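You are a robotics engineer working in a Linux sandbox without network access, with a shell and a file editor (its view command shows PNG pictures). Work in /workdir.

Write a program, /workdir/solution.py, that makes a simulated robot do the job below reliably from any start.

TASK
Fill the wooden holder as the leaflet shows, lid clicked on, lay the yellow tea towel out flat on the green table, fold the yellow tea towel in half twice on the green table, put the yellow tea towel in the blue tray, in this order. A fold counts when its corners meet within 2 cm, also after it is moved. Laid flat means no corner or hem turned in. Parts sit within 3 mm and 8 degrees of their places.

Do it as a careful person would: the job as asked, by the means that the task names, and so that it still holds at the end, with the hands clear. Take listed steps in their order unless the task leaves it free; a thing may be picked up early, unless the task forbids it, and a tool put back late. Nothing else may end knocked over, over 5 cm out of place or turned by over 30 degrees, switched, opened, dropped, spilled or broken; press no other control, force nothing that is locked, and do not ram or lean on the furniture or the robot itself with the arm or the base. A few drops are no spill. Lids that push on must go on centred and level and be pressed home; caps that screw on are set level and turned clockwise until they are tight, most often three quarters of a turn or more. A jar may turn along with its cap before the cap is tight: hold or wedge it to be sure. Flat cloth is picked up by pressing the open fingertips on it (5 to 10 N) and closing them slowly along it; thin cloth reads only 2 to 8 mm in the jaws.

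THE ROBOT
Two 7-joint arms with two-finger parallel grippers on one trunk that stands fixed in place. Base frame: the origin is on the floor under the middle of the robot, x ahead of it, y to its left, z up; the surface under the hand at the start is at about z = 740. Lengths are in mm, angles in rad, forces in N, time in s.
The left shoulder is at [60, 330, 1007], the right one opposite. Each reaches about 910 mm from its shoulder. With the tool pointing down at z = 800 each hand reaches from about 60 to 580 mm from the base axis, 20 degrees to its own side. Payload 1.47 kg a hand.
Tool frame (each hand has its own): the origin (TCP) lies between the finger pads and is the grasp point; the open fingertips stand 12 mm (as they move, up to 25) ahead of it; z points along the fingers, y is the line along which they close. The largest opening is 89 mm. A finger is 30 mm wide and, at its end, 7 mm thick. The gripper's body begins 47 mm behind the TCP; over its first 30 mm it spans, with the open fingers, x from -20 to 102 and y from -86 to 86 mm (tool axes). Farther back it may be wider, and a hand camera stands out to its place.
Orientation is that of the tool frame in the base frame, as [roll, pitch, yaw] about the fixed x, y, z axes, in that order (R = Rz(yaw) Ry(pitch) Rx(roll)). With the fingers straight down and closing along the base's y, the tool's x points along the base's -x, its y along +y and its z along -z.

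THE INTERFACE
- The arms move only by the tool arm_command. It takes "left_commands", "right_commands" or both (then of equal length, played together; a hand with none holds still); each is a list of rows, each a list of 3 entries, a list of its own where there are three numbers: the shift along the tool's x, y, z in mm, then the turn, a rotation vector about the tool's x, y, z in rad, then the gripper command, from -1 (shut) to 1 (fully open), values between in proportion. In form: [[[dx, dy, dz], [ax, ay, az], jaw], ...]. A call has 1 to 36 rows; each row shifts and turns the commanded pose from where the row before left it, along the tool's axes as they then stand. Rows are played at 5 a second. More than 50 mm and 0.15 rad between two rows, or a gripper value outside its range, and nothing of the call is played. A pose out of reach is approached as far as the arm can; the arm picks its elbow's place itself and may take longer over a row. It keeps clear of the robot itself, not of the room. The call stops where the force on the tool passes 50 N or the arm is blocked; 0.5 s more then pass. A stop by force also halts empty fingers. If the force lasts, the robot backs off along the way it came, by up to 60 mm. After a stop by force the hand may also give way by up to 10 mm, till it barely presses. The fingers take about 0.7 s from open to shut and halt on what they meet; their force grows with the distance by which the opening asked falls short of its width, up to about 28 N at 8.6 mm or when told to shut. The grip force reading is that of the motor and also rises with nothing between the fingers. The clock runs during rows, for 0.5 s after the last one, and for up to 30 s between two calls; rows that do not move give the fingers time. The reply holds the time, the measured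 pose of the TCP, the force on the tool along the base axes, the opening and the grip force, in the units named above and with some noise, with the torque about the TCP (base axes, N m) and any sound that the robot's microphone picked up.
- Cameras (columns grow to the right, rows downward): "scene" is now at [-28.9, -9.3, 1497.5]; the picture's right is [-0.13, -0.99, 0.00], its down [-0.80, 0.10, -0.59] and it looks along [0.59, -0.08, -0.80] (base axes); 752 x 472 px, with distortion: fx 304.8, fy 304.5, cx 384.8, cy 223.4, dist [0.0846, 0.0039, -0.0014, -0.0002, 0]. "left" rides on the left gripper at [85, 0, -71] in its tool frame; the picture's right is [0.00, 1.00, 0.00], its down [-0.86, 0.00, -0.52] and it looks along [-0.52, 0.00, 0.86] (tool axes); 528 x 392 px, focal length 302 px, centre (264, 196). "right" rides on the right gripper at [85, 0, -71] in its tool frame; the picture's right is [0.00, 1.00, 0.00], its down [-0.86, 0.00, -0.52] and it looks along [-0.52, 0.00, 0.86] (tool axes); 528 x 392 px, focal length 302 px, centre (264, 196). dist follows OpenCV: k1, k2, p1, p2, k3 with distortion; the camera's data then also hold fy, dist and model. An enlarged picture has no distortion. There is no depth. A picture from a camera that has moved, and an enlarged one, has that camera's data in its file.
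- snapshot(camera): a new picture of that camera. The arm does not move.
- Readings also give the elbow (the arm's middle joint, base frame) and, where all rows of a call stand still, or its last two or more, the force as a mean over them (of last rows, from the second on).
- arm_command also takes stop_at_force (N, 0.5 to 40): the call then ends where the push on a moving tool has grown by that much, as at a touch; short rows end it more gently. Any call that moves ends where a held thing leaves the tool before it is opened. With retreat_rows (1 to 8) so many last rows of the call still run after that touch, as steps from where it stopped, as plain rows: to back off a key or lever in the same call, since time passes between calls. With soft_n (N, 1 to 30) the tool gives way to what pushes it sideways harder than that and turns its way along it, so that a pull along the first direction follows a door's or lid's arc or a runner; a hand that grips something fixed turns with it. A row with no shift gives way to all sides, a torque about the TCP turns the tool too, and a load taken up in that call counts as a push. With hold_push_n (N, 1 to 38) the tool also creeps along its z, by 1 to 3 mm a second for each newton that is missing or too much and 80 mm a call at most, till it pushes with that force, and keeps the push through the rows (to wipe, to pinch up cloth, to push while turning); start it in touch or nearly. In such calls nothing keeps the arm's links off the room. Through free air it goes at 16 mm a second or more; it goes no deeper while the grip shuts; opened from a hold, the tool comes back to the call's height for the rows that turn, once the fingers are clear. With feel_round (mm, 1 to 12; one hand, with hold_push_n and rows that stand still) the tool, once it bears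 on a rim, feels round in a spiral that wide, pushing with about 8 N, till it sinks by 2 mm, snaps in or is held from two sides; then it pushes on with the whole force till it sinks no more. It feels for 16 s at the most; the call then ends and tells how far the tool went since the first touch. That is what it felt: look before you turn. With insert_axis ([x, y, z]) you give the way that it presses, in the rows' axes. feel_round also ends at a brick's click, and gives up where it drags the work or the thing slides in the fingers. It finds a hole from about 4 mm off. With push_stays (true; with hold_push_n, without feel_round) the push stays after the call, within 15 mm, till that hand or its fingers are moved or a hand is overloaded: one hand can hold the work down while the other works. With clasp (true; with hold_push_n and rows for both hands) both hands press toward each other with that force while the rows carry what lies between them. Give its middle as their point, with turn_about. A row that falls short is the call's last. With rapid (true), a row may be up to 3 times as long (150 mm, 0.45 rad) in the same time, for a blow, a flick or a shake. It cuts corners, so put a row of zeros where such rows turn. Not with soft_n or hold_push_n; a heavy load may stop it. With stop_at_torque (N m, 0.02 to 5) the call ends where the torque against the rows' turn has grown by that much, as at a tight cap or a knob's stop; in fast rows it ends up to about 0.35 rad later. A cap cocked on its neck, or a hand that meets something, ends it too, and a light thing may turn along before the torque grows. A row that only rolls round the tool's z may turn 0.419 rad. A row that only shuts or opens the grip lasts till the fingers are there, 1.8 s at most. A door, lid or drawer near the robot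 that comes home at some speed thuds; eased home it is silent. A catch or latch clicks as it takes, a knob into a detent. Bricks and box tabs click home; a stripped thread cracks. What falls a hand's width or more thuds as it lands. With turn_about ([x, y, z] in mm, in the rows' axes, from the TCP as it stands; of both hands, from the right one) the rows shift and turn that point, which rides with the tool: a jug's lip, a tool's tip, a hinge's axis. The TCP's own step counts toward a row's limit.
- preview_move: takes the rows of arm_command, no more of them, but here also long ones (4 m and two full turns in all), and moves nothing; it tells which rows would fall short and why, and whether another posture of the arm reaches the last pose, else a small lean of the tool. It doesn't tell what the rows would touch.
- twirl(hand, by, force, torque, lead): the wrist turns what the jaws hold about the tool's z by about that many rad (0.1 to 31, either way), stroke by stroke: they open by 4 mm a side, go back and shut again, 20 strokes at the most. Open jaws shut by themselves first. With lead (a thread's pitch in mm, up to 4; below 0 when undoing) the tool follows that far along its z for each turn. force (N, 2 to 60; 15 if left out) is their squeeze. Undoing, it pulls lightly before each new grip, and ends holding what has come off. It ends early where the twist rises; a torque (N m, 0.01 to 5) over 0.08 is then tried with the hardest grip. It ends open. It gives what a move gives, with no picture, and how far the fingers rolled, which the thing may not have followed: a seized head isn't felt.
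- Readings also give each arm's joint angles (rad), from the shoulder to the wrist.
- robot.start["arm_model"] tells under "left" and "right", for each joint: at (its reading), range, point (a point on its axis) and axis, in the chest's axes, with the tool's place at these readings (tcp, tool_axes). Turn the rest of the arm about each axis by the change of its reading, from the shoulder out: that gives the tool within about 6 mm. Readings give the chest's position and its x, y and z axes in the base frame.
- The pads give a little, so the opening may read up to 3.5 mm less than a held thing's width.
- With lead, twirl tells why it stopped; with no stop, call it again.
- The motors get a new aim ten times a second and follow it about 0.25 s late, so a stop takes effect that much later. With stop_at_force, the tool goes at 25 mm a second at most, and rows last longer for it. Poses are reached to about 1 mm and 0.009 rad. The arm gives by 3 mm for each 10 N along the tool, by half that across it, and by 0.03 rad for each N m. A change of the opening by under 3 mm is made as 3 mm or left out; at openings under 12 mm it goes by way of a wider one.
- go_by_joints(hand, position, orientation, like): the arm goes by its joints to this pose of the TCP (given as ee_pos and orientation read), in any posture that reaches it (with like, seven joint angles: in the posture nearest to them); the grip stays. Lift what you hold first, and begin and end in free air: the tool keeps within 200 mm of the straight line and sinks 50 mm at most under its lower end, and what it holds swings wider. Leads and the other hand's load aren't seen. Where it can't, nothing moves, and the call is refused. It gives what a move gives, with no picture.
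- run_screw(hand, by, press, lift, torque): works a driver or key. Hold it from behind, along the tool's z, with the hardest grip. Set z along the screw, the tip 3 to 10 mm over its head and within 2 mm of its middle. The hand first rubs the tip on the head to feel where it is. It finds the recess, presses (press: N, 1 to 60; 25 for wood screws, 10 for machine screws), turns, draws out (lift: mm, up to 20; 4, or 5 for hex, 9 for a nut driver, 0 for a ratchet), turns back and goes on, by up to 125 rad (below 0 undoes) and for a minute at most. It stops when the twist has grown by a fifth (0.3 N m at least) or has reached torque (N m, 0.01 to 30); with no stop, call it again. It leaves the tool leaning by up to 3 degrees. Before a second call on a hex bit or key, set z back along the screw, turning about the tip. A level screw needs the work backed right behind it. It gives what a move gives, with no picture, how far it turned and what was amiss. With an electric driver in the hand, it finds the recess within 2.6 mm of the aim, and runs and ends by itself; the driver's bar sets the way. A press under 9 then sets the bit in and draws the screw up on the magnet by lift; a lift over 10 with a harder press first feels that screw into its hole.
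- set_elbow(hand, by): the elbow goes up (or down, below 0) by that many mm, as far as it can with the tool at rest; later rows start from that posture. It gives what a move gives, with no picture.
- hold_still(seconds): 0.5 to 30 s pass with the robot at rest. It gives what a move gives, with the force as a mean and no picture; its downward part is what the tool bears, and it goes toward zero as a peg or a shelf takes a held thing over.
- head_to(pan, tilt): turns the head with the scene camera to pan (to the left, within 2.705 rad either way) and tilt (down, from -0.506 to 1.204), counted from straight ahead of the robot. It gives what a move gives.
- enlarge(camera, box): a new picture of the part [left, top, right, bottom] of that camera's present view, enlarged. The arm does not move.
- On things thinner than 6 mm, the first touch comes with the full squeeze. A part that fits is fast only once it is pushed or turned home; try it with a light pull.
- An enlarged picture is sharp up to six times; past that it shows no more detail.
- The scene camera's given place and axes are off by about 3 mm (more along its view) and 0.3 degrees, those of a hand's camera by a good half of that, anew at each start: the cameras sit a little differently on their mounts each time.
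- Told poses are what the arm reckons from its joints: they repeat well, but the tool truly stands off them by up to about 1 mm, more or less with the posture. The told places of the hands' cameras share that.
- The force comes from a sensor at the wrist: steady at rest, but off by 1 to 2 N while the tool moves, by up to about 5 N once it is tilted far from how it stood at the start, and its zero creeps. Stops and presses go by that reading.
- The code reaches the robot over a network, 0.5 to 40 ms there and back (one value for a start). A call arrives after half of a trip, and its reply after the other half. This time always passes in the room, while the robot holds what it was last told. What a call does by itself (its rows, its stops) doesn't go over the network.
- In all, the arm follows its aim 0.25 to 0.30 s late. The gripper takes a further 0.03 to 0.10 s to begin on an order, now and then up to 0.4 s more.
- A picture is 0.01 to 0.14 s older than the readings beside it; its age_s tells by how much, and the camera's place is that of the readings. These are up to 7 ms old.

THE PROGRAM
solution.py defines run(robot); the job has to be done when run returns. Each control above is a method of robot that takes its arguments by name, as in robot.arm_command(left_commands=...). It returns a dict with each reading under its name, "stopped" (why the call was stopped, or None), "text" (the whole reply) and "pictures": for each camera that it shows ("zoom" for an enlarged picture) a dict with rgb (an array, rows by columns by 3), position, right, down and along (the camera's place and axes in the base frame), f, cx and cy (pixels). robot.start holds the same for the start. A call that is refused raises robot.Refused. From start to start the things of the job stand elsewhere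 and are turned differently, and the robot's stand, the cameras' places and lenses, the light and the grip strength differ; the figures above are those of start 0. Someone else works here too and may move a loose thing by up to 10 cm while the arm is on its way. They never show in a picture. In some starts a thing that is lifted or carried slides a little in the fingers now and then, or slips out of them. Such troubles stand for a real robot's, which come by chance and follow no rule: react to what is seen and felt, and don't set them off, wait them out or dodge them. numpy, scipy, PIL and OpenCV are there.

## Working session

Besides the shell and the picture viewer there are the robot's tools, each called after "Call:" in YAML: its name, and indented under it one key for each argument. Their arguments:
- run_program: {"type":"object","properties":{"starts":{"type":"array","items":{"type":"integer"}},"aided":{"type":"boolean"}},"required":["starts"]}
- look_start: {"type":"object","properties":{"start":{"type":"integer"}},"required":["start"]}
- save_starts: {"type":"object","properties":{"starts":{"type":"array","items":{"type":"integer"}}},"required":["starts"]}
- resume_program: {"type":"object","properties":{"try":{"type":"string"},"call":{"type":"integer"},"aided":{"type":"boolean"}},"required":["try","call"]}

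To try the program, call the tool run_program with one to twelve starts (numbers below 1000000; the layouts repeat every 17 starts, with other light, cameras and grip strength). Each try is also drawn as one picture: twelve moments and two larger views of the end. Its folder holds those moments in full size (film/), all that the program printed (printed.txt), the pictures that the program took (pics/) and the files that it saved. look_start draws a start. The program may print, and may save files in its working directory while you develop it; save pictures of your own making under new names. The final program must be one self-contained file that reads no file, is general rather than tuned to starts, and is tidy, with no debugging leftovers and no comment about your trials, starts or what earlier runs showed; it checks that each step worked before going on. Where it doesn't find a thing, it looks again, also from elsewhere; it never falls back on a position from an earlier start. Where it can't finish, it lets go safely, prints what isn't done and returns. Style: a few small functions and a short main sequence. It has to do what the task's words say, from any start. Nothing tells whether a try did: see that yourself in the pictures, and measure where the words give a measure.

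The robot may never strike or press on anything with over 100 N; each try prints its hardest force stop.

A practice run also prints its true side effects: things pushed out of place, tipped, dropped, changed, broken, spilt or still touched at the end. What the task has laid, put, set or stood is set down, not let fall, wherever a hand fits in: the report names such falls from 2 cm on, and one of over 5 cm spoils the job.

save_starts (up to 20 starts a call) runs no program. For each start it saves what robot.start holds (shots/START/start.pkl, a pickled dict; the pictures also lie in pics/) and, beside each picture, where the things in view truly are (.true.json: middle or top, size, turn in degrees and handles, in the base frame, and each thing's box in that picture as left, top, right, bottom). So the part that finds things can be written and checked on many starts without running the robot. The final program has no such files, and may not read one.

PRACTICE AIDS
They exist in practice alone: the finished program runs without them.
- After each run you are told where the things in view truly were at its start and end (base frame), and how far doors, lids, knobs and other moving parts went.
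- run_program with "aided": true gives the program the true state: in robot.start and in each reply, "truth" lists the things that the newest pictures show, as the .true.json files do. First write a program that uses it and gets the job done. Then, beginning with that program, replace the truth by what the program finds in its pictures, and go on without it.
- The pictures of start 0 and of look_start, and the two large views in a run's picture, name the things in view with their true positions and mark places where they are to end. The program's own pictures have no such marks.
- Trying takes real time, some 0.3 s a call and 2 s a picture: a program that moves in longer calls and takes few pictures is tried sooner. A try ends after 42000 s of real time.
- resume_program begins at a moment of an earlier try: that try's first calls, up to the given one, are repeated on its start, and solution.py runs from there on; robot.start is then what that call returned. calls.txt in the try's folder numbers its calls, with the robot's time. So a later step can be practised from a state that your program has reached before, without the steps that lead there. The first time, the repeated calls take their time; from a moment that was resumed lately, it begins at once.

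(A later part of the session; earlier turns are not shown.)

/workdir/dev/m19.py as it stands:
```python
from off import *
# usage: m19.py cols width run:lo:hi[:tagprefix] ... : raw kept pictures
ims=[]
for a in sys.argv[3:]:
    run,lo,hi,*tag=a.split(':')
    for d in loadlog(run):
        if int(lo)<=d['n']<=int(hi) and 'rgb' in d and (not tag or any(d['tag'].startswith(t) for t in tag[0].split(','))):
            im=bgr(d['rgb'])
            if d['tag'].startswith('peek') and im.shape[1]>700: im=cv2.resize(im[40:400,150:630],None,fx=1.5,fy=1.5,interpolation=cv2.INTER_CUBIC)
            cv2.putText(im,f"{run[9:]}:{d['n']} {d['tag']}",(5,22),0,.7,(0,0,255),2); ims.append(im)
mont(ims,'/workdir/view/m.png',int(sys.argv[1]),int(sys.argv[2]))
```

View /workdir/view/m.png

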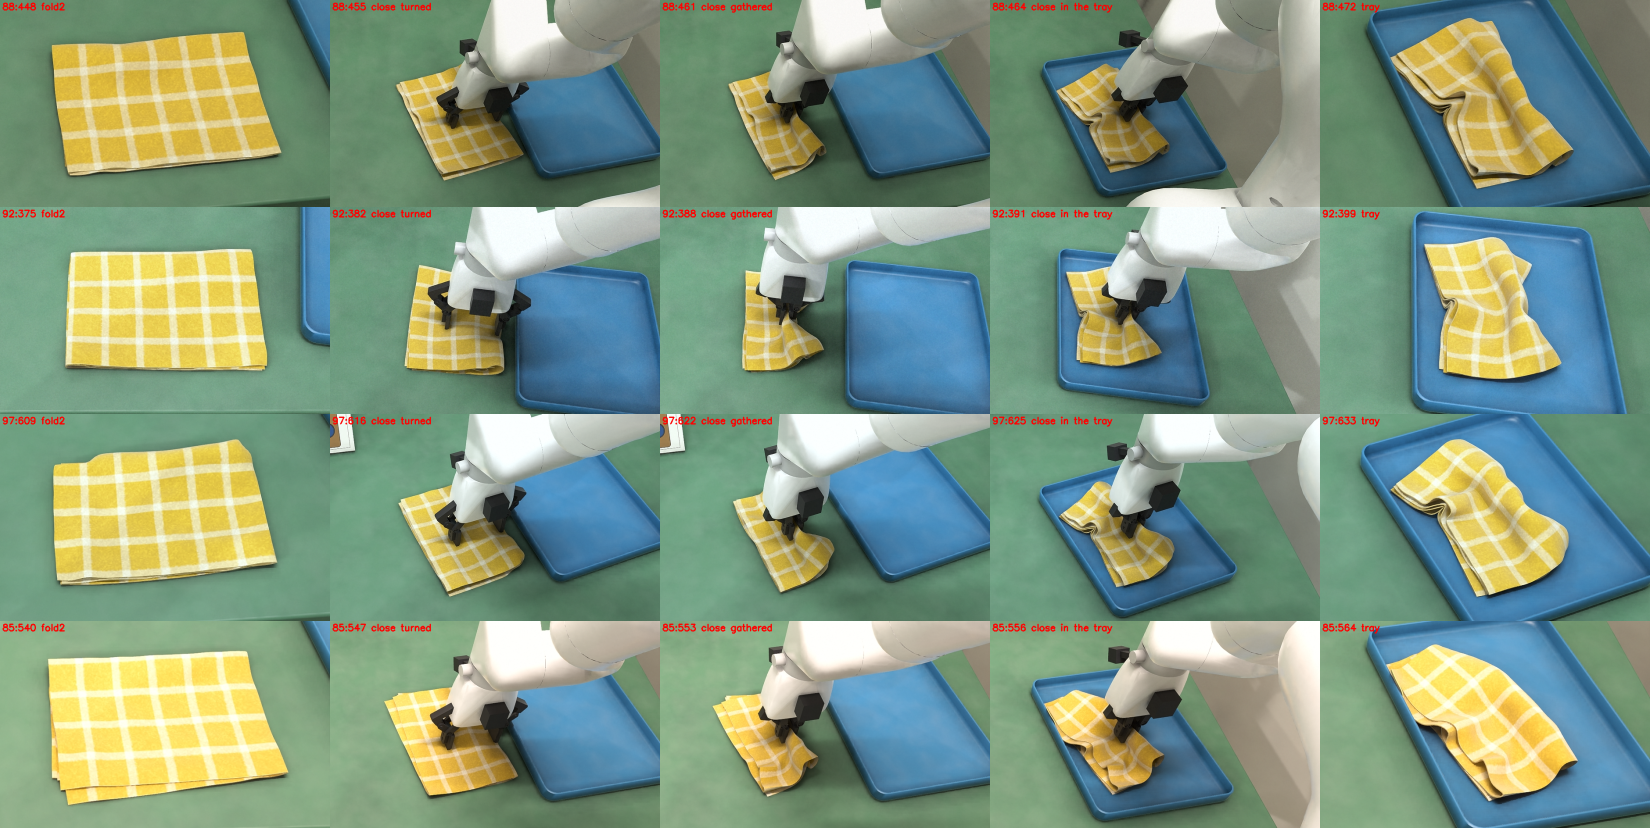

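```bash
cd /workdir; ls runs | sed 's/_start.*//' | uniq -c | awk '{printf "%s:%s ",$2,$1}'; echo; ls runs | grep -v "^03[6-9]" | tr '\n' ' '; echo; for f in 10 11 12 13 14; do echo "--- e$f"; cat dev/e$f.py; done
```

```text
002:1 003:1 004:1 005:4 006:3 007:3 008:8 009:12 010:9 011:1 012:1 013:1 014:1 015:1 016:1 017:1 018:1 019:1 020:1 021:1 022:1 023:1 024:1 025:1 026:12 027:1 028:1 029:12 030:1 031:1 032:1 033:12 034:12 035:1 036:1 037:1 038:1 039:12 
002_start1 003_start1 004_start14 005_start1 005_start12 005_start5 005_start8 006_start0 006_start5 006_start9 007_start0 007_start12 007_start9 008_start0 008_start1 008_start12 008_start13 008_start14 008_start3 008_start5 008_start8 009_start0 009_start1 009_start10 009_start11 009_start13 009_start14 009_start2 009_start3 009_start4 009_start6 009_start7 009_start9 010_start0 010_start1 010_start10 010_start13 010_start3 010_start4 010_start6 010_start7 010_start9 011_start9 012_start9 013_start9 014_start9 015_start9 016_start9 017_start9 018_start9 019_start9 020_start9 021_start9 022_start9 023_start9 024_start9 025_start9 026_start17 026_start18 026_start19 026_start20 026_start21 026_start22 026_start24 026_start25 026_start27 026_start29 026_start31 026_start33 027_start9 028_start9 029_start34 029_start35 029_start36 029_start37 029_start38 029_start39 029_start40 029_start41 029_start44 029_start46 029_start47 029_start50 030_start9 031_start9 032_start9 033_start51 033_start52 033_start53 033_start54 033_start55 033_start56 033_start57 033_start58 033_start59 033_start60 033_start61 033_start62 034_start68 034_start69 034_start71 034_start72 034_start74 034_start77 034_start78 034_start80 034_start81 034_start82 034_start83 034_start84 035_start71 
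--- e10
def run(robot):
    robot = Tap(robot); rig = Rig(robot); hand = 'right'
    rig.park('right'); rig.park('left')
    view = rig.view('scene'); table = find_table(view)
    th = robot.truth['wooden holder']
    t = Towel(rig, table, pose(th['centre'][:2], TABLE, np.radians(th['yaw'])))
    cloth = t.observe(); tray, turn = t.find_tray()
    gap = V['gap']; note('VARIANT', V)
    crease = cloth.sides()[2]; out = heading(crease.outward)
    xy = np.array([612.5, -67.7]) + turned([0, V['along']], crease.outward)
    pin = xy - V['depth'] * out
    p = pinch_pose(hand, pin + gap / 2 * out, crease.outward + np.pi / 2, gap, 0)[1]
    p = tips_at(p + np.r_[0, 0, 0, 0, -V['tilt'] * out], at_height(pin + gap / 2 * out, TABLE), gap)
    rig.move({hand: upright(hand, p, TABLE + 150, p[3])}, gap=gap)
    rig.move({hand: raised(p, 30)}, step=25, rest=1)
    rig.move({hand: raised(p, -8)}, step=5, stop_at_force=3)
    rig.play({hand: [(rig.pose(hand) + np.r_[(g - gap) / 2 * out, finger_reach(g) - finger_reach(gap), 0, 0, 0], g) for g in [*np.linspace(gap, 0, 10), 0]]}, hold_push_n=V['force'])
    rig.move({hand: raised(rig.pose(hand), 16)}, step=8)
    t.twist[hand] = rig.pose(hand)[3] - crease.outward
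    spot = t.tips(hand)[:2]; towel_close(rig, 'gripped', spot, rig.width(hand))
    outward = -np.pi / 2 + wrap(turn, np.pi)
    def across(offset, z): return t.holding(hand, tray + offset * heading(outward), z, outward, V['nod'] * heading(outward))
    end = tray - 170 * heading(outward); knee = np.array([end[0], spot[1]])
    s = np.linspace(0, 1, 7)[1:]
    path = [t.holding(hand, (1 - u) ** 2 * spot + 2 * u * (1 - u) * knee + u * u * end, V['low'], crease.outward + u * (outward - crease.outward)) for u in s]
    t.carry({hand: path[:3]}, 15); towel_close(rig, 'turning', t.tips(hand))
    t.carry({hand: path[3:]}, 15); towel_close(rig, 'turned', t.tips(hand))
    for off, z in V['stops']:
        t.carry({hand: across(off, z)}, 12); towel_close(rig, f'at {off} {z}', t.tips(hand))
    t.release(40); t.observe('tray')
    note('real', time.time()-robot.t0)
V = dict(gap=78, depth=60, along=0, tilt=0.04, force=8, nod=0, low=25, stops=[(-140, 65), (-90, 65), (-30, 50), (35, 20)])
--- e11
def corners(rig):
    v = rig.view('scene')
    return np.array(TAP.truth['yellow tea towel']['own_corners'])
def run(robot):
    robot = Tap(robot); rig = Rig(robot)
    rig.park('right'); rig.park('left')
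    C = corners(rig); gap = V['gap']; note('VARIANT', V)
    along = unit((C[2] + C[3] - C[0] - C[1])[:2]); left = turned(along, np.pi / 2)
    spots = {'left': ((C[0] + C[3])[:2] / 2 - V['inset'] * left + V['off'] * along, angle_of(left)), 'right': ((C[1] + C[2])[:2] / 2 + V['inset'] * left + V['off'] * along, angle_of(-left))}
    P = {h: pinch_pose(h, xy, out, gap, 0, V['pitch'])[1] for h, (xy, out) in spots.items()}
    rig.move({h: upright(h, P[h], TABLE + 120, P[h][3]) for h in SIDE}, gap=gap)
    rig.move({h: raised(P[h], 20) for h in SIDE}, rest=1)
    def tell(tag, pic=True):
        F = [f"{rig.force(h)[2]:.1f}/{np.dot(rig.state[h + '_torque'][:2], left):.2f}/{rig.width(h):.1f}" for h in SIDE]
        C1 = corners(rig); D = (C1 - C)[:, :2] @ along * [1, 1, -1, -1]
        if pic:
            for h in SIDE:
                v = rig.view(h); keep(f'{tag} {h}', rig.close_view(h, v, prism(box(70, 70) + spots[h][0], TABLE, TABLE + 30)))
        note(tag, 'F/T/w', *F, 'A/D', D[[0, 3]].round(), 'B/C', D[[1, 2]].round(), 'z', (C1[:, 2] - TABLE).round(), TAP.truth['yellow tea towel']['top_z'])
    for h in SIDE: rig.move({h: raised(P[h], -8)}, step=5, stop_at_force=3)
    rig.play({h: [(rig.pose(h), gap)] * 4 for h in SIDE}, hold_push_n=V['force']); tell('touch', V['pic'])
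    last = gap
    for until in V['until']:
        steps = np.linspace(last, until, 2 + int((last - until) / 6))[1:]
        rig.play({h: [(raised(rig.pose(h), V['comp'] * (finger_reach(g) - finger_reach(last))), g) for g in [*steps, steps[-1]]] for h in SIDE}, hold_push_n=V['force'])
        last = until; tell(f'to {until}', V['pic'])
    if last:
        rig.move({h: raised(rig.pose(h), 6) for h in SIDE}); rig.move({h: rig.pose(h) for h in SIDE}, gap=0, rest=1); tell('shut', V['pic'])
    rig.move({h: raised(rig.pose(h), 16) for h in SIDE}, step=8); tell('lifted', V['pic'])
    rig.move({h: upright(h, rig.pose(h), rig.pose(h)[2] + 235, rig.pose(h)[3]) for h in SIDE}, step=15, rest=2); tell('hanging', False)
    note('tips', [placed(rig.pose(h), [0, 0, -finger_reach(0)])[2] - TABLE for h in SIDE], 'real', time.time()-robot.t0)
V = dict(gap=56, inset=26, off=0, force=8, until=(42, 28, 14, 0), pitch=0, comp=1, pic=True)
--- e12
def corners(rig):
    v = rig.view('scene')
    return np.array(TAP.truth['yellow tea towel']['own_corners'])
def run(robot):
    robot = Tap(robot); rig = Rig(robot); rng = np.random.default_rng(V['seed'])
    rig.park('right'); rig.park('left'); S = 450 / 32
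    def tips(h): return placed(rig.pose(h), [0, 0, -finger_reach(0)])[:2]
    for n in range(V['count']):
        C = corners(rig)[:, :2]; gap = V['gaps'][n % len(V['gaps'])]; force = V['forces'][n // len(V['gaps']) % len(V['forces'])]
        along = unit(C[2] + C[3] - C[0] - C[1]); left = turned(along, np.pi / 2)
        k = 11 + (n * 3) % 7; off = rng.uniform(-V['spread'], V['spread'])
        near = {'left': C[0], 'right': C[1]}; L = {'left': np.linalg.norm(C[3] - C[0]), 'right': np.linalg.norm(C[2] - C[1])}
        spots = {h: (near[h] + (k * S + off) * along - SIDE[h] * V['inset'] * left, angle_of(SIDE[h] * left)) for h in SIDE}
        P = {h: pinch_pose(h, xy, out, gap, 0, V['pitch'])[1] for h, (xy, out) in spots.items()}
        if n == 0: rig.move({h: upright(h, P[h], TABLE + 120, P[h][3]) for h in SIDE}, gap=gap)
        rig.move({h: raised(P[h], 30) for h in SIDE}, gap=gap); rig.move({h: raised(P[h], 12) for h in SIDE}, rest=1)
        for h in SIDE: rig.move({h: raised(P[h], -8)}, step=5, stop_at_force=3)
        steps = np.linspace(gap, 0, V['rows'])
        rig.play({h: [(raised(rig.pose(h), finger_reach(g) - finger_reach(gap)), g) for g in [*steps, 0]] for h in SIDE}, hold_push_n=force)
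        w = [rig.width(h) for h in SIDE]
        rig.move({h: raised(rig.pose(h), 50) for h in SIDE}, step=10)
        D = corners(rig)[:, :2]; res = []
        for h, a, b in ('left', 0, 3), ('right', 1, 2):
            la, lb = (tips(h) - D[a]) @ along, (D[b] - tips(h)) @ along
            res.append(f"{h[0]} L{L[h]:.0f} w {w[a]:.1f}>{rig.width(h):.1f} took {k * S - la:.0f}/{450 - k * S - lb:.0f} asym {(k * S - la) - (450 - k * S - lb):.0f}")
        note(f'CYCLE g{gap} F{force} k{k} off{off:+.1f}', *res)
        push = np.r_[np.clip(880 - D[2:, 0].mean(), 0, 90) * along, -34, 0, 0, 0]
        rig.move({h: rig.pose(h) + push for h in SIDE}, step=20)
        rig.move({h: rig.pose(h) for h in SIDE}, gap=50, rest=1); rig.move({h: raised(rig.pose(h), 40) for h in SIDE})
        D = corners(rig)[:, :2]
        Q = {h: pinch_pose(h, D[a] + 60 * along - SIDE[h] * 45 * left, angle_of(SIDE[h] * left), 30, 0, 0)[1] for h, a in (('left', 0), ('right', 1))}
        rig.move({h: raised(Q[h], 45) for h in SIDE}, gap=30); rig.move({h: raised(Q[h], 12) for h in SIDE}, rest=1)
        for h in SIDE: rig.move({h: raised(Q[h], -8)}, step=5, stop_at_force=3)
        goal = {h: D[2:].mean(0) + SIDE[h] * 158 * left - 462 * along - D[a] for h, a in (('left', 0), ('right', 1))}
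        rig.play({h: [(rig.pose(h) + np.r_[s * goal[h], 0, 0, 0, 0], 30) for s in np.linspace(0, 1, 9)] for h in SIDE}, hold_push_n=5)
        rig.move({h: raised(rig.pose(h), 30) for h in SIDE})
        if n % 6 == 0: keep('reset', rig.view('scene'))
        if corners(rig)[:2, 0].min() < 425: break
    note('real', time.time()-robot.t0)
V = dict(gaps=(60, 68, 76, 86), forces=(8,), inset=26, pitch=0, rows=10, spread=4, seed=1, count=24)
--- e13
V = {}
def run(robot):
    robot = Tap(robot); rig = Rig(robot)
    rig.park('right'); rig.park('left')
    view = rig.view('scene'); table = find_table(view)
    th = robot.truth['wooden holder']
    holder = pose(th['centre'][:2], TABLE, np.radians(th['yaw']))
    t = Towel(rig, table, holder)
    try:
        c = t.observe()
        for var in V['vars']:
            TRY.update(var); note('VARIANT', var)
            tips = c.tips()
            t.use_hem(tips[1], tips[0]); c = t.observe()
    except (Trouble, Lost) as e:
        note('TROUBLE', e); print(e)
    note('real', time.time()-robot.t0)
--- e14
def corners(rig):
    rig.view('scene')
    return np.array(TAP.truth['yellow tea towel']['own_corners'], float)
def layer_trials(rig, trials, hand='right'):
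    """Two-layer pinches at the near hems; logs the take-up of each layer on each side."""
    C = corners(rig)
    for n, v in enumerate(trials):
        v = dict(dict(gap=78, force=8, pitch=0.25, inset=32, off=0, bal=0, comp=1, until=14, rows=10, roll=0), **v); gap = v['gap']
        order = np.argsort(C[:, 1]); R, L = order[:2], order[2:]
        left = unit((C[L].mean(0) - C[R].mean(0))[:2]); ahead = turned(left, -np.pi / 2)
        spot = C[:, :2].mean(0) + v['inset'] * ahead + v['off'] * left
        p = pinch_pose(hand, spot, angle_of(-ahead), gap, 0, v['pitch'])[1]
        p = tips_at(p + np.r_[0, 0, 0, 0, v['roll'] * left], placed(p, [0, 0, -finger_reach(gap)]), gap)
        if n == 0: rig.move({hand: upright(hand, p, TABLE + 120, p[3])}, gap=gap)
        rig.move({hand: raised(p, 25)}, gap=gap); rig.move({hand: raised(p, 10)}, rest=3)
        T0, F0 = np.dot(rig.state[hand + '_torque'][:2], ahead), rig.force(hand)
        def load():
            F = rig.force(hand) - F0
            return round(F[2], 1), round(F[:2] @ left, 1), round(np.dot(rig.state[hand + '_torque'][:2], ahead) - T0, 3)
        rig.move({hand: raised(p, -8)}, step=5, stop_at_force=3)
        rig.play({hand: [(rig.pose(hand), gap)] * 3}, hold_push_n=v['force'], push_stays=True); loads = [load()]
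        for _ in range(v['bal']):
            q = rig.pose(hand); tip = placed(q, [0, 0, -finger_reach(gap)])
            T = loads[-1][2] - loads[-1][1] * finger_reach(gap) / 1000
            q = tips_at(q + np.r_[0, 0, 0, 0, 0.04 * T * left], tip, gap)
            rig.play({hand: [(q, gap)] * 3}, hold_push_n=v['force'], push_stays=True); loads.append(load())
        t0 = TAP.t
        rig.play({hand: [(raised(rig.pose(hand), v['comp'] * (finger_reach(g) - finger_reach(gap))), g) for g in [*np.linspace(gap, v['until'], v['rows']), v['until']]]}, hold_push_n=v['force'])
        w, t1 = rig.width(hand), TAP.t - t0; loads.append(load())
        view = rig.view(hand); keep('pinched', rig.close_view(hand, view, prism(box(90, 90) + spot, TABLE, TABLE + 30)))
        D = corners(rig); took = (D - C)[:, :2] @ left
        pair = {0: 1, 1: 0, 2: 3, 3: 2}
        note('TRIAL', {k: x for k, x in v.items() if k in trials[n]}, 'took L/R', *[f'{k}{pair[k]}: {-took[k]:.0f}/{took[pair[k]]:.0f}' for k in sorted(L)], 'of', (gap - w) / 2, 'loads', *[list(map(float, x)) for x in loads], 't', t1)
        rig.play({hand: [(raised(rig.pose(hand), finger_reach(g) - finger_reach(w)), g) for g in [*np.linspace(w, gap, 8), gap]]}, hold_push_n=v['force'])
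        rig.move({hand: raised(rig.pose(hand), 25)})
        E = corners(rig); note('   back', ((E - C)[:, :2] @ left).round(), 'z', E[:, 2] - TABLE, TAP.truth['yellow tea towel']['top_z']); C = E
def run(robot):
    robot = Tap(robot); rig = Rig(robot)
    rig.park('right'); rig.park('left')
    layer_trials(rig, V['trials'])
    note('real', time.time()-robot.t0)
V = dict()
```

```bash
cd /workdir; for r in 011 012 013 014 015 016 017 018 019 020 021 022 023 024 025 027 028 030 031 032; do f=runs/${r}_start9/notes.txt; if grep -q "TRAY" $f 2>/dev/null; then echo "== $r"; grep "VARIANT\|gripped\|gathered\|FOLD2\|TRAY\|PINCHED right " $f | cut -c1-260; fi; done
```

```text
== 011
[17 481s] PINCHED right 50.0 36.0 8 ok 2.4 3.9 8.4 7.8 2.2 [1.6 0.  0. ]
[43 536s] PINCHED right 50.0 36.0 8 ok 2.5 4.8 4.2 3.7 3.7 [-0.01  0.    0.  ]
[56 558s] FOLD2 area 46 [225. 221. 205. 148.] [0.66, 0.22, 0.14, 0.06, 0.04] [[473, 10, 741], [462, -10, 747], [391, -209, 742], [389, -116, 712]] open 0.31 top 774.0 sides [ 24. 211.  98. 154.] diag [234. 133.]
[62 571s] PINCHED right 60 36.0 8 ok 4.05 7.45 3.3 11.5 11.1 [1.47 0.   0.  ]
[74 589s] TRAY area 47 [286. 181. 245. 164.] [0.57, 0.14, 0.14, 0.12, 0.1] [[723, -344, 763], [667, -428, 750], [480, -206, 744], [571, -179, 741]] open 0.31 top 797.0 sides [102. 290.  95. 225.] diag [280. 267.]
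== 013
[18 539s] PINCHED right 78 36.0 7 ok 2.75 11.45 3.7 3.7 3.7 [-0.01  0.    0.  ]
[31 562s] FOLD2 area 40 [218. 155. 205. 181.] [0.7, 0.55, 0.24, 0.23] [[500, 12, 741], [485, 3, 751], [464, -1, 741], [495, 6, 742]] open 0.26 top 766.0 sides [20. 24. 32.  8.] diag [38. 14.]
[37 574s] PINCHED right 78 36.0 7 ok 4.15 12.65 3.6 12.9 12.6 [-1.49  0.    0.  ]
[54 592s] TRAY area 35 [156. 208. 168. 180.] [0.28, 0.27, 0.21, 0.07, 0.05] [[685, -390, 745], [681, -386, 758], [682, -369, 748], [678, -387, 748]] open 0.23 top 785.0 sides [14. 20. 18.  8.] diag [21. 10.]
== 016
[17 487s] PINCHED right 54 36.0 8 ok 2.66 4.96 9.0 7.0 2.2 [1.6 0.  0. ]
[36 525s] PINCHED right 78 36.0 8 ok 3.24 11.04 3.7 4.1 4.1 [0.19 0.25 0.05]
[55 562s] FOLD2 area 42 [209. 191. 212. 151.] [0.37, 0.28, 0.14, 0.13, 0.12] [[469, -183, 743], [466, -168, 741], [428, -151, 741], [460, -173, 743]] open 0.28 top 765.0 sides [15. 42. 39. 13.] diag [52.  8.]
[61 579s] PINCHED right 78 36.0 8 ok 4.35 12.65 8.1 4.4 4.1 [1.45 0.   0.  ]
[78 596s] TRAY area 32 [145. 135. 164. 232.] [0.53, 0.13, 0.11, 0.06, 0.05] [[462, -463, 745], [578, -386, 745], [556, -362, 745], [540, -382, 745]] open 0.21 top 784.0 sides [139.  33.  26. 112.] diag [138.  38.]
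== 018
[7 563s] VARIANT {'gap': 78, 'depth': 60, 'along': 0, 'tilt': 0.04, 'follow': 1, 'force': 8, 'until': (45, 25, 0), 'nod': 0}
[53 607s] TRAY area 31 [147. 217. 155. 135.] [0.49, 0.48, 0.27, 0.06, 0.04] [[552, -378, 750], [553, -377, 745], [551, -374, 749], [555, -379, 751]] open 0.19 top 794.0 sides [5. 5. 7. 3.] diag [4. 7.]
== 019
[6 563s] VARIANT {'gap': 78, 'depth': 60, 'along': 0, 'tilt': 0.04, 'force': 8, 'nod': 0, 'low': 25, 'stops': [(-140, 65), (-90, 65), (-30, 50), (35, 20)]}
[12 577s]   gripped 13.3 [[455, -178, 745], [477, -183, 741], [457, -182, 742], [454, -177, 744]] open 0.21 top 788.0 sides [23. 20.  6.  2.] diag [ 5. 24.]
[37 595s] TRAY area 38 [166. 217. 165. 213.] [0.38, 0.28, 0.19, 0.06, 0.05] [[495, -399, 750], [490, -412, 745], [489, -401, 746], [496, -398, 749]] open 0.24 top 778.0 sides [15. 11.  8.  2.] diag [ 7. 16.]
== 028
[5 447s] VARIANT {}
[32 535s] ASTRAY 9.28 time: 535.4
[46 570s] VARIANT {'iron': 3}
[75 649s] ASTRAY 8.59 time: 648.7
[91 684s] VARIANT {'iron': 0, 'back': 15}
[119 764s] ASTRAY 9.64 time: 764.3
[128 790s] ASTRAY 8.45 time: 790.4
[134 799s] VARIANT {'grip': 'diag', 'back': 0}
```

```bash
cd /workdir; ls -d runs/03[5-8]*; grep -l "TRAY" runs/*/notes.txt; for f in $(grep -l "TRAY" runs/02[6-9]*/notes.txt runs/03[0-8]*/notes.txt); do echo == $f; grep "VARIANT\|gripped\|gathered\|FOLD2\|TRAY\|PINCHED right 78" $f | cut -c1-230; done; cd dev; python3 m19.py 5 330 "019_start9:0:100" 
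```

```text
runs/035_start71
runs/036_start80
runs/037_start71
runs/038_start71
runs/011_start9/notes.txt
runs/013_start9/notes.txt
runs/016_start9/notes.txt
runs/018_start9/notes.txt
runs/019_start9/notes.txt
runs/028_start9/notes.txt
runs/029_start34/notes.txt
runs/029_start36/notes.txt
runs/029_start38/notes.txt
runs/029_start40/notes.txt
runs/029_start44/notes.txt
runs/029_start46/notes.txt
runs/029_start50/notes.txt
runs/033_start51/notes.txt
runs/033_start53/notes.txt
runs/033_start54/notes.txt
runs/033_start57/notes.txt
runs/033_start58/notes.txt
runs/033_start60/notes.txt
runs/033_start61/notes.txt
runs/034_start72/notes.txt
runs/034_start74/notes.txt
runs/034_start78/notes.txt
runs/038_start71/notes.txt
runs/039_start100/notes.txt
runs/039_start85/notes.txt
runs/039_start86/notes.txt
runs/039_start88/notes.txt
runs/039_start92/notes.txt
runs/039_start94/notes.txt
runs/039_start97/notes.txt
runs/039_start98/notes.txt
== runs/028_start9/notes.txt
[5 447s] VARIANT {}
[32 535s] ASTRAY 9.28 time: 535.4
[46 570s] VARIANT {'iron': 3}
[75 649s] ASTRAY 8.59 time: 648.7
[91 684s] VARIANT {'iron': 0, 'back': 15}
[119 764s] ASTRAY 9.64 time: 764.3
[128 790s] ASTRAY 8.45 time: 790.4
[134 799s] VARIANT {'grip': 'diag', 'back': 0}
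== runs/029_start34/notes.txt
[196 239s] ASTRAY 13.65 {'left': array([ -2.6 ,  -0.3 , -13.4 ,  -0.  ,  -0.01,  -0.  ])} head pan, tilt: [-0.075, 0.899]
== runs/029_start36/notes.txt
[208 260s] ASTRAY 13.34 {'left': array([ -2.6,   1.5, -13. ,  -0. ,  -0. ,  -0. ])} head pan, tilt: [0.047, 0.915]
[498 933s] FOLD2 area 40 [219. 174. 221. 159.] [0.87, 0.73, 0.3, 0.15] [[414, -154, 741], [411, -150, 750], [396, -144, 747], [403, -145, 741]] open 0.27 top 759.0 sides [10. 16.  9. 14.] diag [21. 13.]
[505 947s] PINCHED right 78 0 8 ok [2.4] 2.8 [7.4] [3.5] [ 1.53 -0.04  0.  ]
[511 953s] FOLD2 area 39 [218. 173. 215. 156.] [0.72, 0.5, 0.14, 0.1] [[392, -149, 741], [397, -141, 748], [374, -139, 748], [381, -140, 741]] open 0.26 top 772.0 sides [12. 23. 10. 14.] diag [22. 17.]
[518 967s] PINCHED right 78 0 8 ok [2.4] 2.8 [6.6] [4.3] [ 1.48 -0.04  0.  ]
[524 973s] FOLD2 area 37 [219. 168. 196. 156.] [0.52, 0.49, 0.13, 0.1] [[374, -141, 741], [382, -133, 748], [357, -130, 748], [364, -131, 740]] open 0.25 top 786.0 sides [13. 25. 11. 14.] diag [21. 20.]
== runs/029_start38/notes.txt
[226 284s] ASTRAY 23.28 {'left': array([ -4.7 ,   0.3 , -22.8 ,   0.  ,  -0.01,   0.  ])} head pan, tilt: [-0.009, 0.852]
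[465 830s] ASTRAY 13.21 {'right': array([ -2.2 ,  -2.9 , -12.7 ,   0.  ,  -0.01,  -0.01])} head pan, tilt: [-0.009, 0.852]
== runs/029_start40/notes.txt
[259 317s] ASTRAY 13.11 {'left': array([ -2.3 ,   0.4 , -12.9 ,  -0.  ,  -0.01,   0.  ])} head pan, tilt: [-0.051, 0.988]
== runs/029_start44/notes.txt
[204 266s] ASTRAY 33.0 {'left': array([ -6.2 ,   0.8 , -32.4 ,  -0.  ,  -0.02,   0.01])} head pan, tilt: [0.023, 0.853]
[221 286s] ASTRAY 35.9 {'left': array([ -6.5 ,   0.9 , -35.3 ,   0.  ,  -0.02,   0.  ])} head pan, tilt: [0.023, 0.853]
[239 307s] ASTRAY 33.11 {'left': array([ -6.2 ,   1.3 , -32.5 ,  -0.  ,  -0.02,  -0.  ])} head pan, tilt: [0.023, 0.853]
== runs/029_start46/notes.txt
[249 304s] ASTRAY 16.6 {'left': array([ -4.4 ,   0.6 , -16.  ,   0.  ,  -0.01,  -0.  ])} head pan, tilt: [-0.08, 0.922]
[525 944s] FOLD2 area 41 [206. 153. 225. 191.] [0.72, 0.63, 0.55, 0.11, 0.07] [[362, 73, 745], [368, 72, 741], [364, 77, 746], [329, 44, 751]] open 0.28 top 765.0 sides [ 7.  8. 48. 44.] diag [ 5. 49.]
== runs/029_start50/notes.txt
[202 248s] ASTRAY 13.93 {'left': array([ -2.4 ,   0.7 , -13.7 ,   0.  ,  -0.01,   0.  ])} head pan, tilt: [-0.122, 0.916]
== runs/033_start51/notes.txt
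[208 247s] ASTRAY 21.54 {'left': array([ -5.6 ,  -0.3 , -20.8 ,  -0.  ,  -0.02,  -0.  ])} head pan, tilt: [-0.082, 0.899]
== runs/033_start53/notes.txt
[294 483s] ASTRAY 80.1 {'right': array([-36.24, -69.61,  16.  ,  -0.02,  -0.01,   0.  ])} head pan, tilt: [0.009, 0.897]
[295 485s] ASTRAY 115.25 {'right': array([-31.44, -60.91,  92.65,  -0.02,  -0.  ,   0.  ])} head pan, tilt: [0.009, 0.897]
[297 488s] ASTRAY 49.0 {'left': array([ -0.1,   0.4, -49. ,  -0. ,  -0. ,   0. ])} head pan, tilt: [0.009, 0.897]
[298 489s] ASTRAY 79.7 {'left': array([ -0.1 ,  -0.4 , -79.7 ,   0.  ,   0.29,  -0.45])} head pan, tilt: [0.009, 0.897]
== runs/033_start54/notes.txt
[354 579s] ASTRAY 76.65 {'left': array([-28.95, -18.37, -68.56,   0.36,   0.07,   0.  ]), 'right': array([ 41.95,  -3.83, -58.06,   0.3 ,  -0.05,  -0.01])} head pan, tilt: [-0.084, 0.984]
== runs/033_start57/notes.txt
[222 292s] ASTRAY 28.42 {'left': array([ 13.04,  -3.84, -22.9 ,  -0.09,  -0.03,   0.  ]), 'right': array([ -5.76,   1.29, -27.8 ,  -0.11,   0.05,  -0.  ])} head pan, tilt: [-0.072, 0.995]
== runs/033_start58/notes.txt
[281 424s] ASTRAY 27.1 {'right': array([-10.59, -23.75,   7.6 ,  -0.02,  -0.  ,   0.  ])} head pan, tilt: [0.031, 0.948]
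[282 425s] ASTRAY 96.25 {'right': array([-10.09, -23.25,  92.85,  -0.02,  -0.  ,   0.  ])} head pan, tilt: [0.031, 0.948]
[546 939s] FOLD2 area 39 [162. 233. 160. 226.] [0.75, 0.4, 0.22, 0.13] [[485, 73, 741], [486, 82, 746], [495, 94, 741], [494, 77, 742]] open 0.27 top 758.0 sides [10. 16. 17. 10.] diag [23. 10.]
[552 952s] PINCHED right 78 0 8 ok [2.5, 'T', -0.0] 2.7 [3.4] [3.4] [-0.22  0.01  0.02]
[558 959s] FOLD2 area 37 [162. 217. 162. 230.] [0.81, 0.39, 0.26, 0.19] [[496, 88, 741], [498, 98, 747], [506, 110, 741], [504, 93, 742]] open 0.26 top 774.0 sides [12. 16. 17.  9.] diag [24.  9.]
[564 972s] PINCHED right 78 0 8 ok [4.0, 'T', 0.01] 2.8 [4.9] [4.6] [-0.28  0.    0.  ]
[570 979s] FOLD2 area 35 [164. 201. 161. 230.] [0.67, 0.38, 0.26, 0.16] [[500, 100, 741], [504, 109, 747], [511, 121, 741], [509, 104, 742]] open 0.25 top 789.0 sides [12. 15. 17. 10.] diag [24.  9.]
[592 1018s] TRAY area 29 [162. 179. 159. 160.] [0.74, 0.45, 0.42, 0.37, 0.09] [[465, -288, 745], [463, -277, 750], [467, -268, 745], [467, -285, 746]] open 0.2 top 789.0 sides [12. 11. 17.  4.] diag [20. 10.]
== runs/033_start60/notes.txt
[399 688s] ASTRAY 32.93 {'right': array([-0.02,  0.39, -0.16,  0.  ,  0.  , -0.  ]), 'left': array([-5.  , 31.46,  8.35, -0.  ,  0.01, -0.  ])} head pan, tilt: [-0.044, 0.869]
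[424 719s] ASTRAY 52.43 {'right': array([-4.68, 41.13, 12.03,  0.  ,  0.01, -0.  ]), 'left': array([-8.55, 50.  , 13.26,  0.  ,  0.  , -0.  ])} head pan, tilt: [-0.044, 0.869]
[472 794s] ASTRAY 36.29 {'right': array([ 0.8 ,  1.61, -0.06,  0.01,  0.  ,  0.01]), 'left': array([-8.02, 34.75,  6.75, -0.  , -0.  ,  0.  ])} head pan, tilt: [-0.044, 0.869]
[514 856s] FOLD2 area 38 [147. 222. 158. 231.] [0.71, 0.24, 0.09, 0.06] [[472, -3, 755], [469, -32, 742], [470, -18, 741], [478, -7, 751]] open 0.26 top 772.0 sides [32. 14. 17.  8.] diag [21. 28.]
[520 868s] PINCHED right 78 0 8 ok [4.1, 'T', 0.02] 2.7 [4.8] [4.3] [0.27 0.   0.  ]
[526 874s] FOLD2 area 36 [154. 207. 156. 237.] [0.58, 0.34, 0.18, 0.11] [[466, 1, 755], [462, -25, 741], [462, -10, 741], [472, 0, 752]] open 0.25 top 779.0 sides [30. 15. 18.  7.] diag [18. 29.]
[532 888s] PINCHED right 78 0 8 ok [3.6, 'T', 0.0] 2.7 [11.5] [10.1] [ 0.37 -0.01  0.02]
[539 895s] FOLD2 area 38 [160. 214. 158. 227.] [0.65, 0.45, 0.13, 0.1] [[466, -7, 747], [454, -27, 741], [453, -11, 741], [462, 0, 752]] open 0.25 top 778.0 sides [24. 16. 18.  9.] diag [15. 30.]
[561 940s] TRAY area 37 [128. 200. 153. 215.] [0.22, 0.14, 0.06, 0.04] [[590, -386, 754], [508, -346, 771], [516, -333, 775], [532, -339, 785]] open 0.27 top 785.0 sides [93. 16. 20. 81.] diag [93. 29.]
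== runs/033_start61/notes.txt
[282 434s] ASTRAY 27.86 {'left': array([-24.5 ,   0.67,  13.25,   0.  ,  -0.  ,  -0.01]), 'right': array([-13.5 ,  -1.11,   8.01,  -0.  ,  -0.08,  -0.01])} head pan, tilt: [0.035, 0.855]
== runs/034_start72/notes.txt
[260 392s] ASTRAY 27.81 {'left': array([ -0.5,  -0.3, -27.8,  -0. ,   0. ,  -0. ])} head pan, tilt: [0.023, 0.852]
== runs/034_start74/notes.txt
[230 294s] ASTRAY 31.36 {'left': array([ 16.02,  -1.38, -22.03,  -0.09,  -0.04,   0.01]), 'right': array([ -7.08,   1.02, -30.53,  -0.12,   0.05,   0.  ])} head pan, tilt: [-0.073, 1.0]
[232 296s] ASTRAY 31.06 {'left': array([  9.12,   7.43, -13.8 ,  -0.05,  -0.02,  -0.07]), 'right': array([-11.28,  -1.59, -28.9 ,  -0.12,   0.07,   0.16])} head pan, tilt: [-0.073, 1.0]
== runs/034_start78/notes.txt
[324 536s] ASTRAY 22.63 {'left': array([ 3.7 , -8.6 , 20.6 ,  0.  ,  0.04,  0.04])} head pan, tilt: [0.059, 0.86]
== runs/038_start71/notes.txt
[9 60s] ASTRAY 23.13 {'left': array([-22.26,   3.11,   5.45,   0.03,   0.16,   0.  ])} head pan, tilt: [-0.079, 0.99]
```

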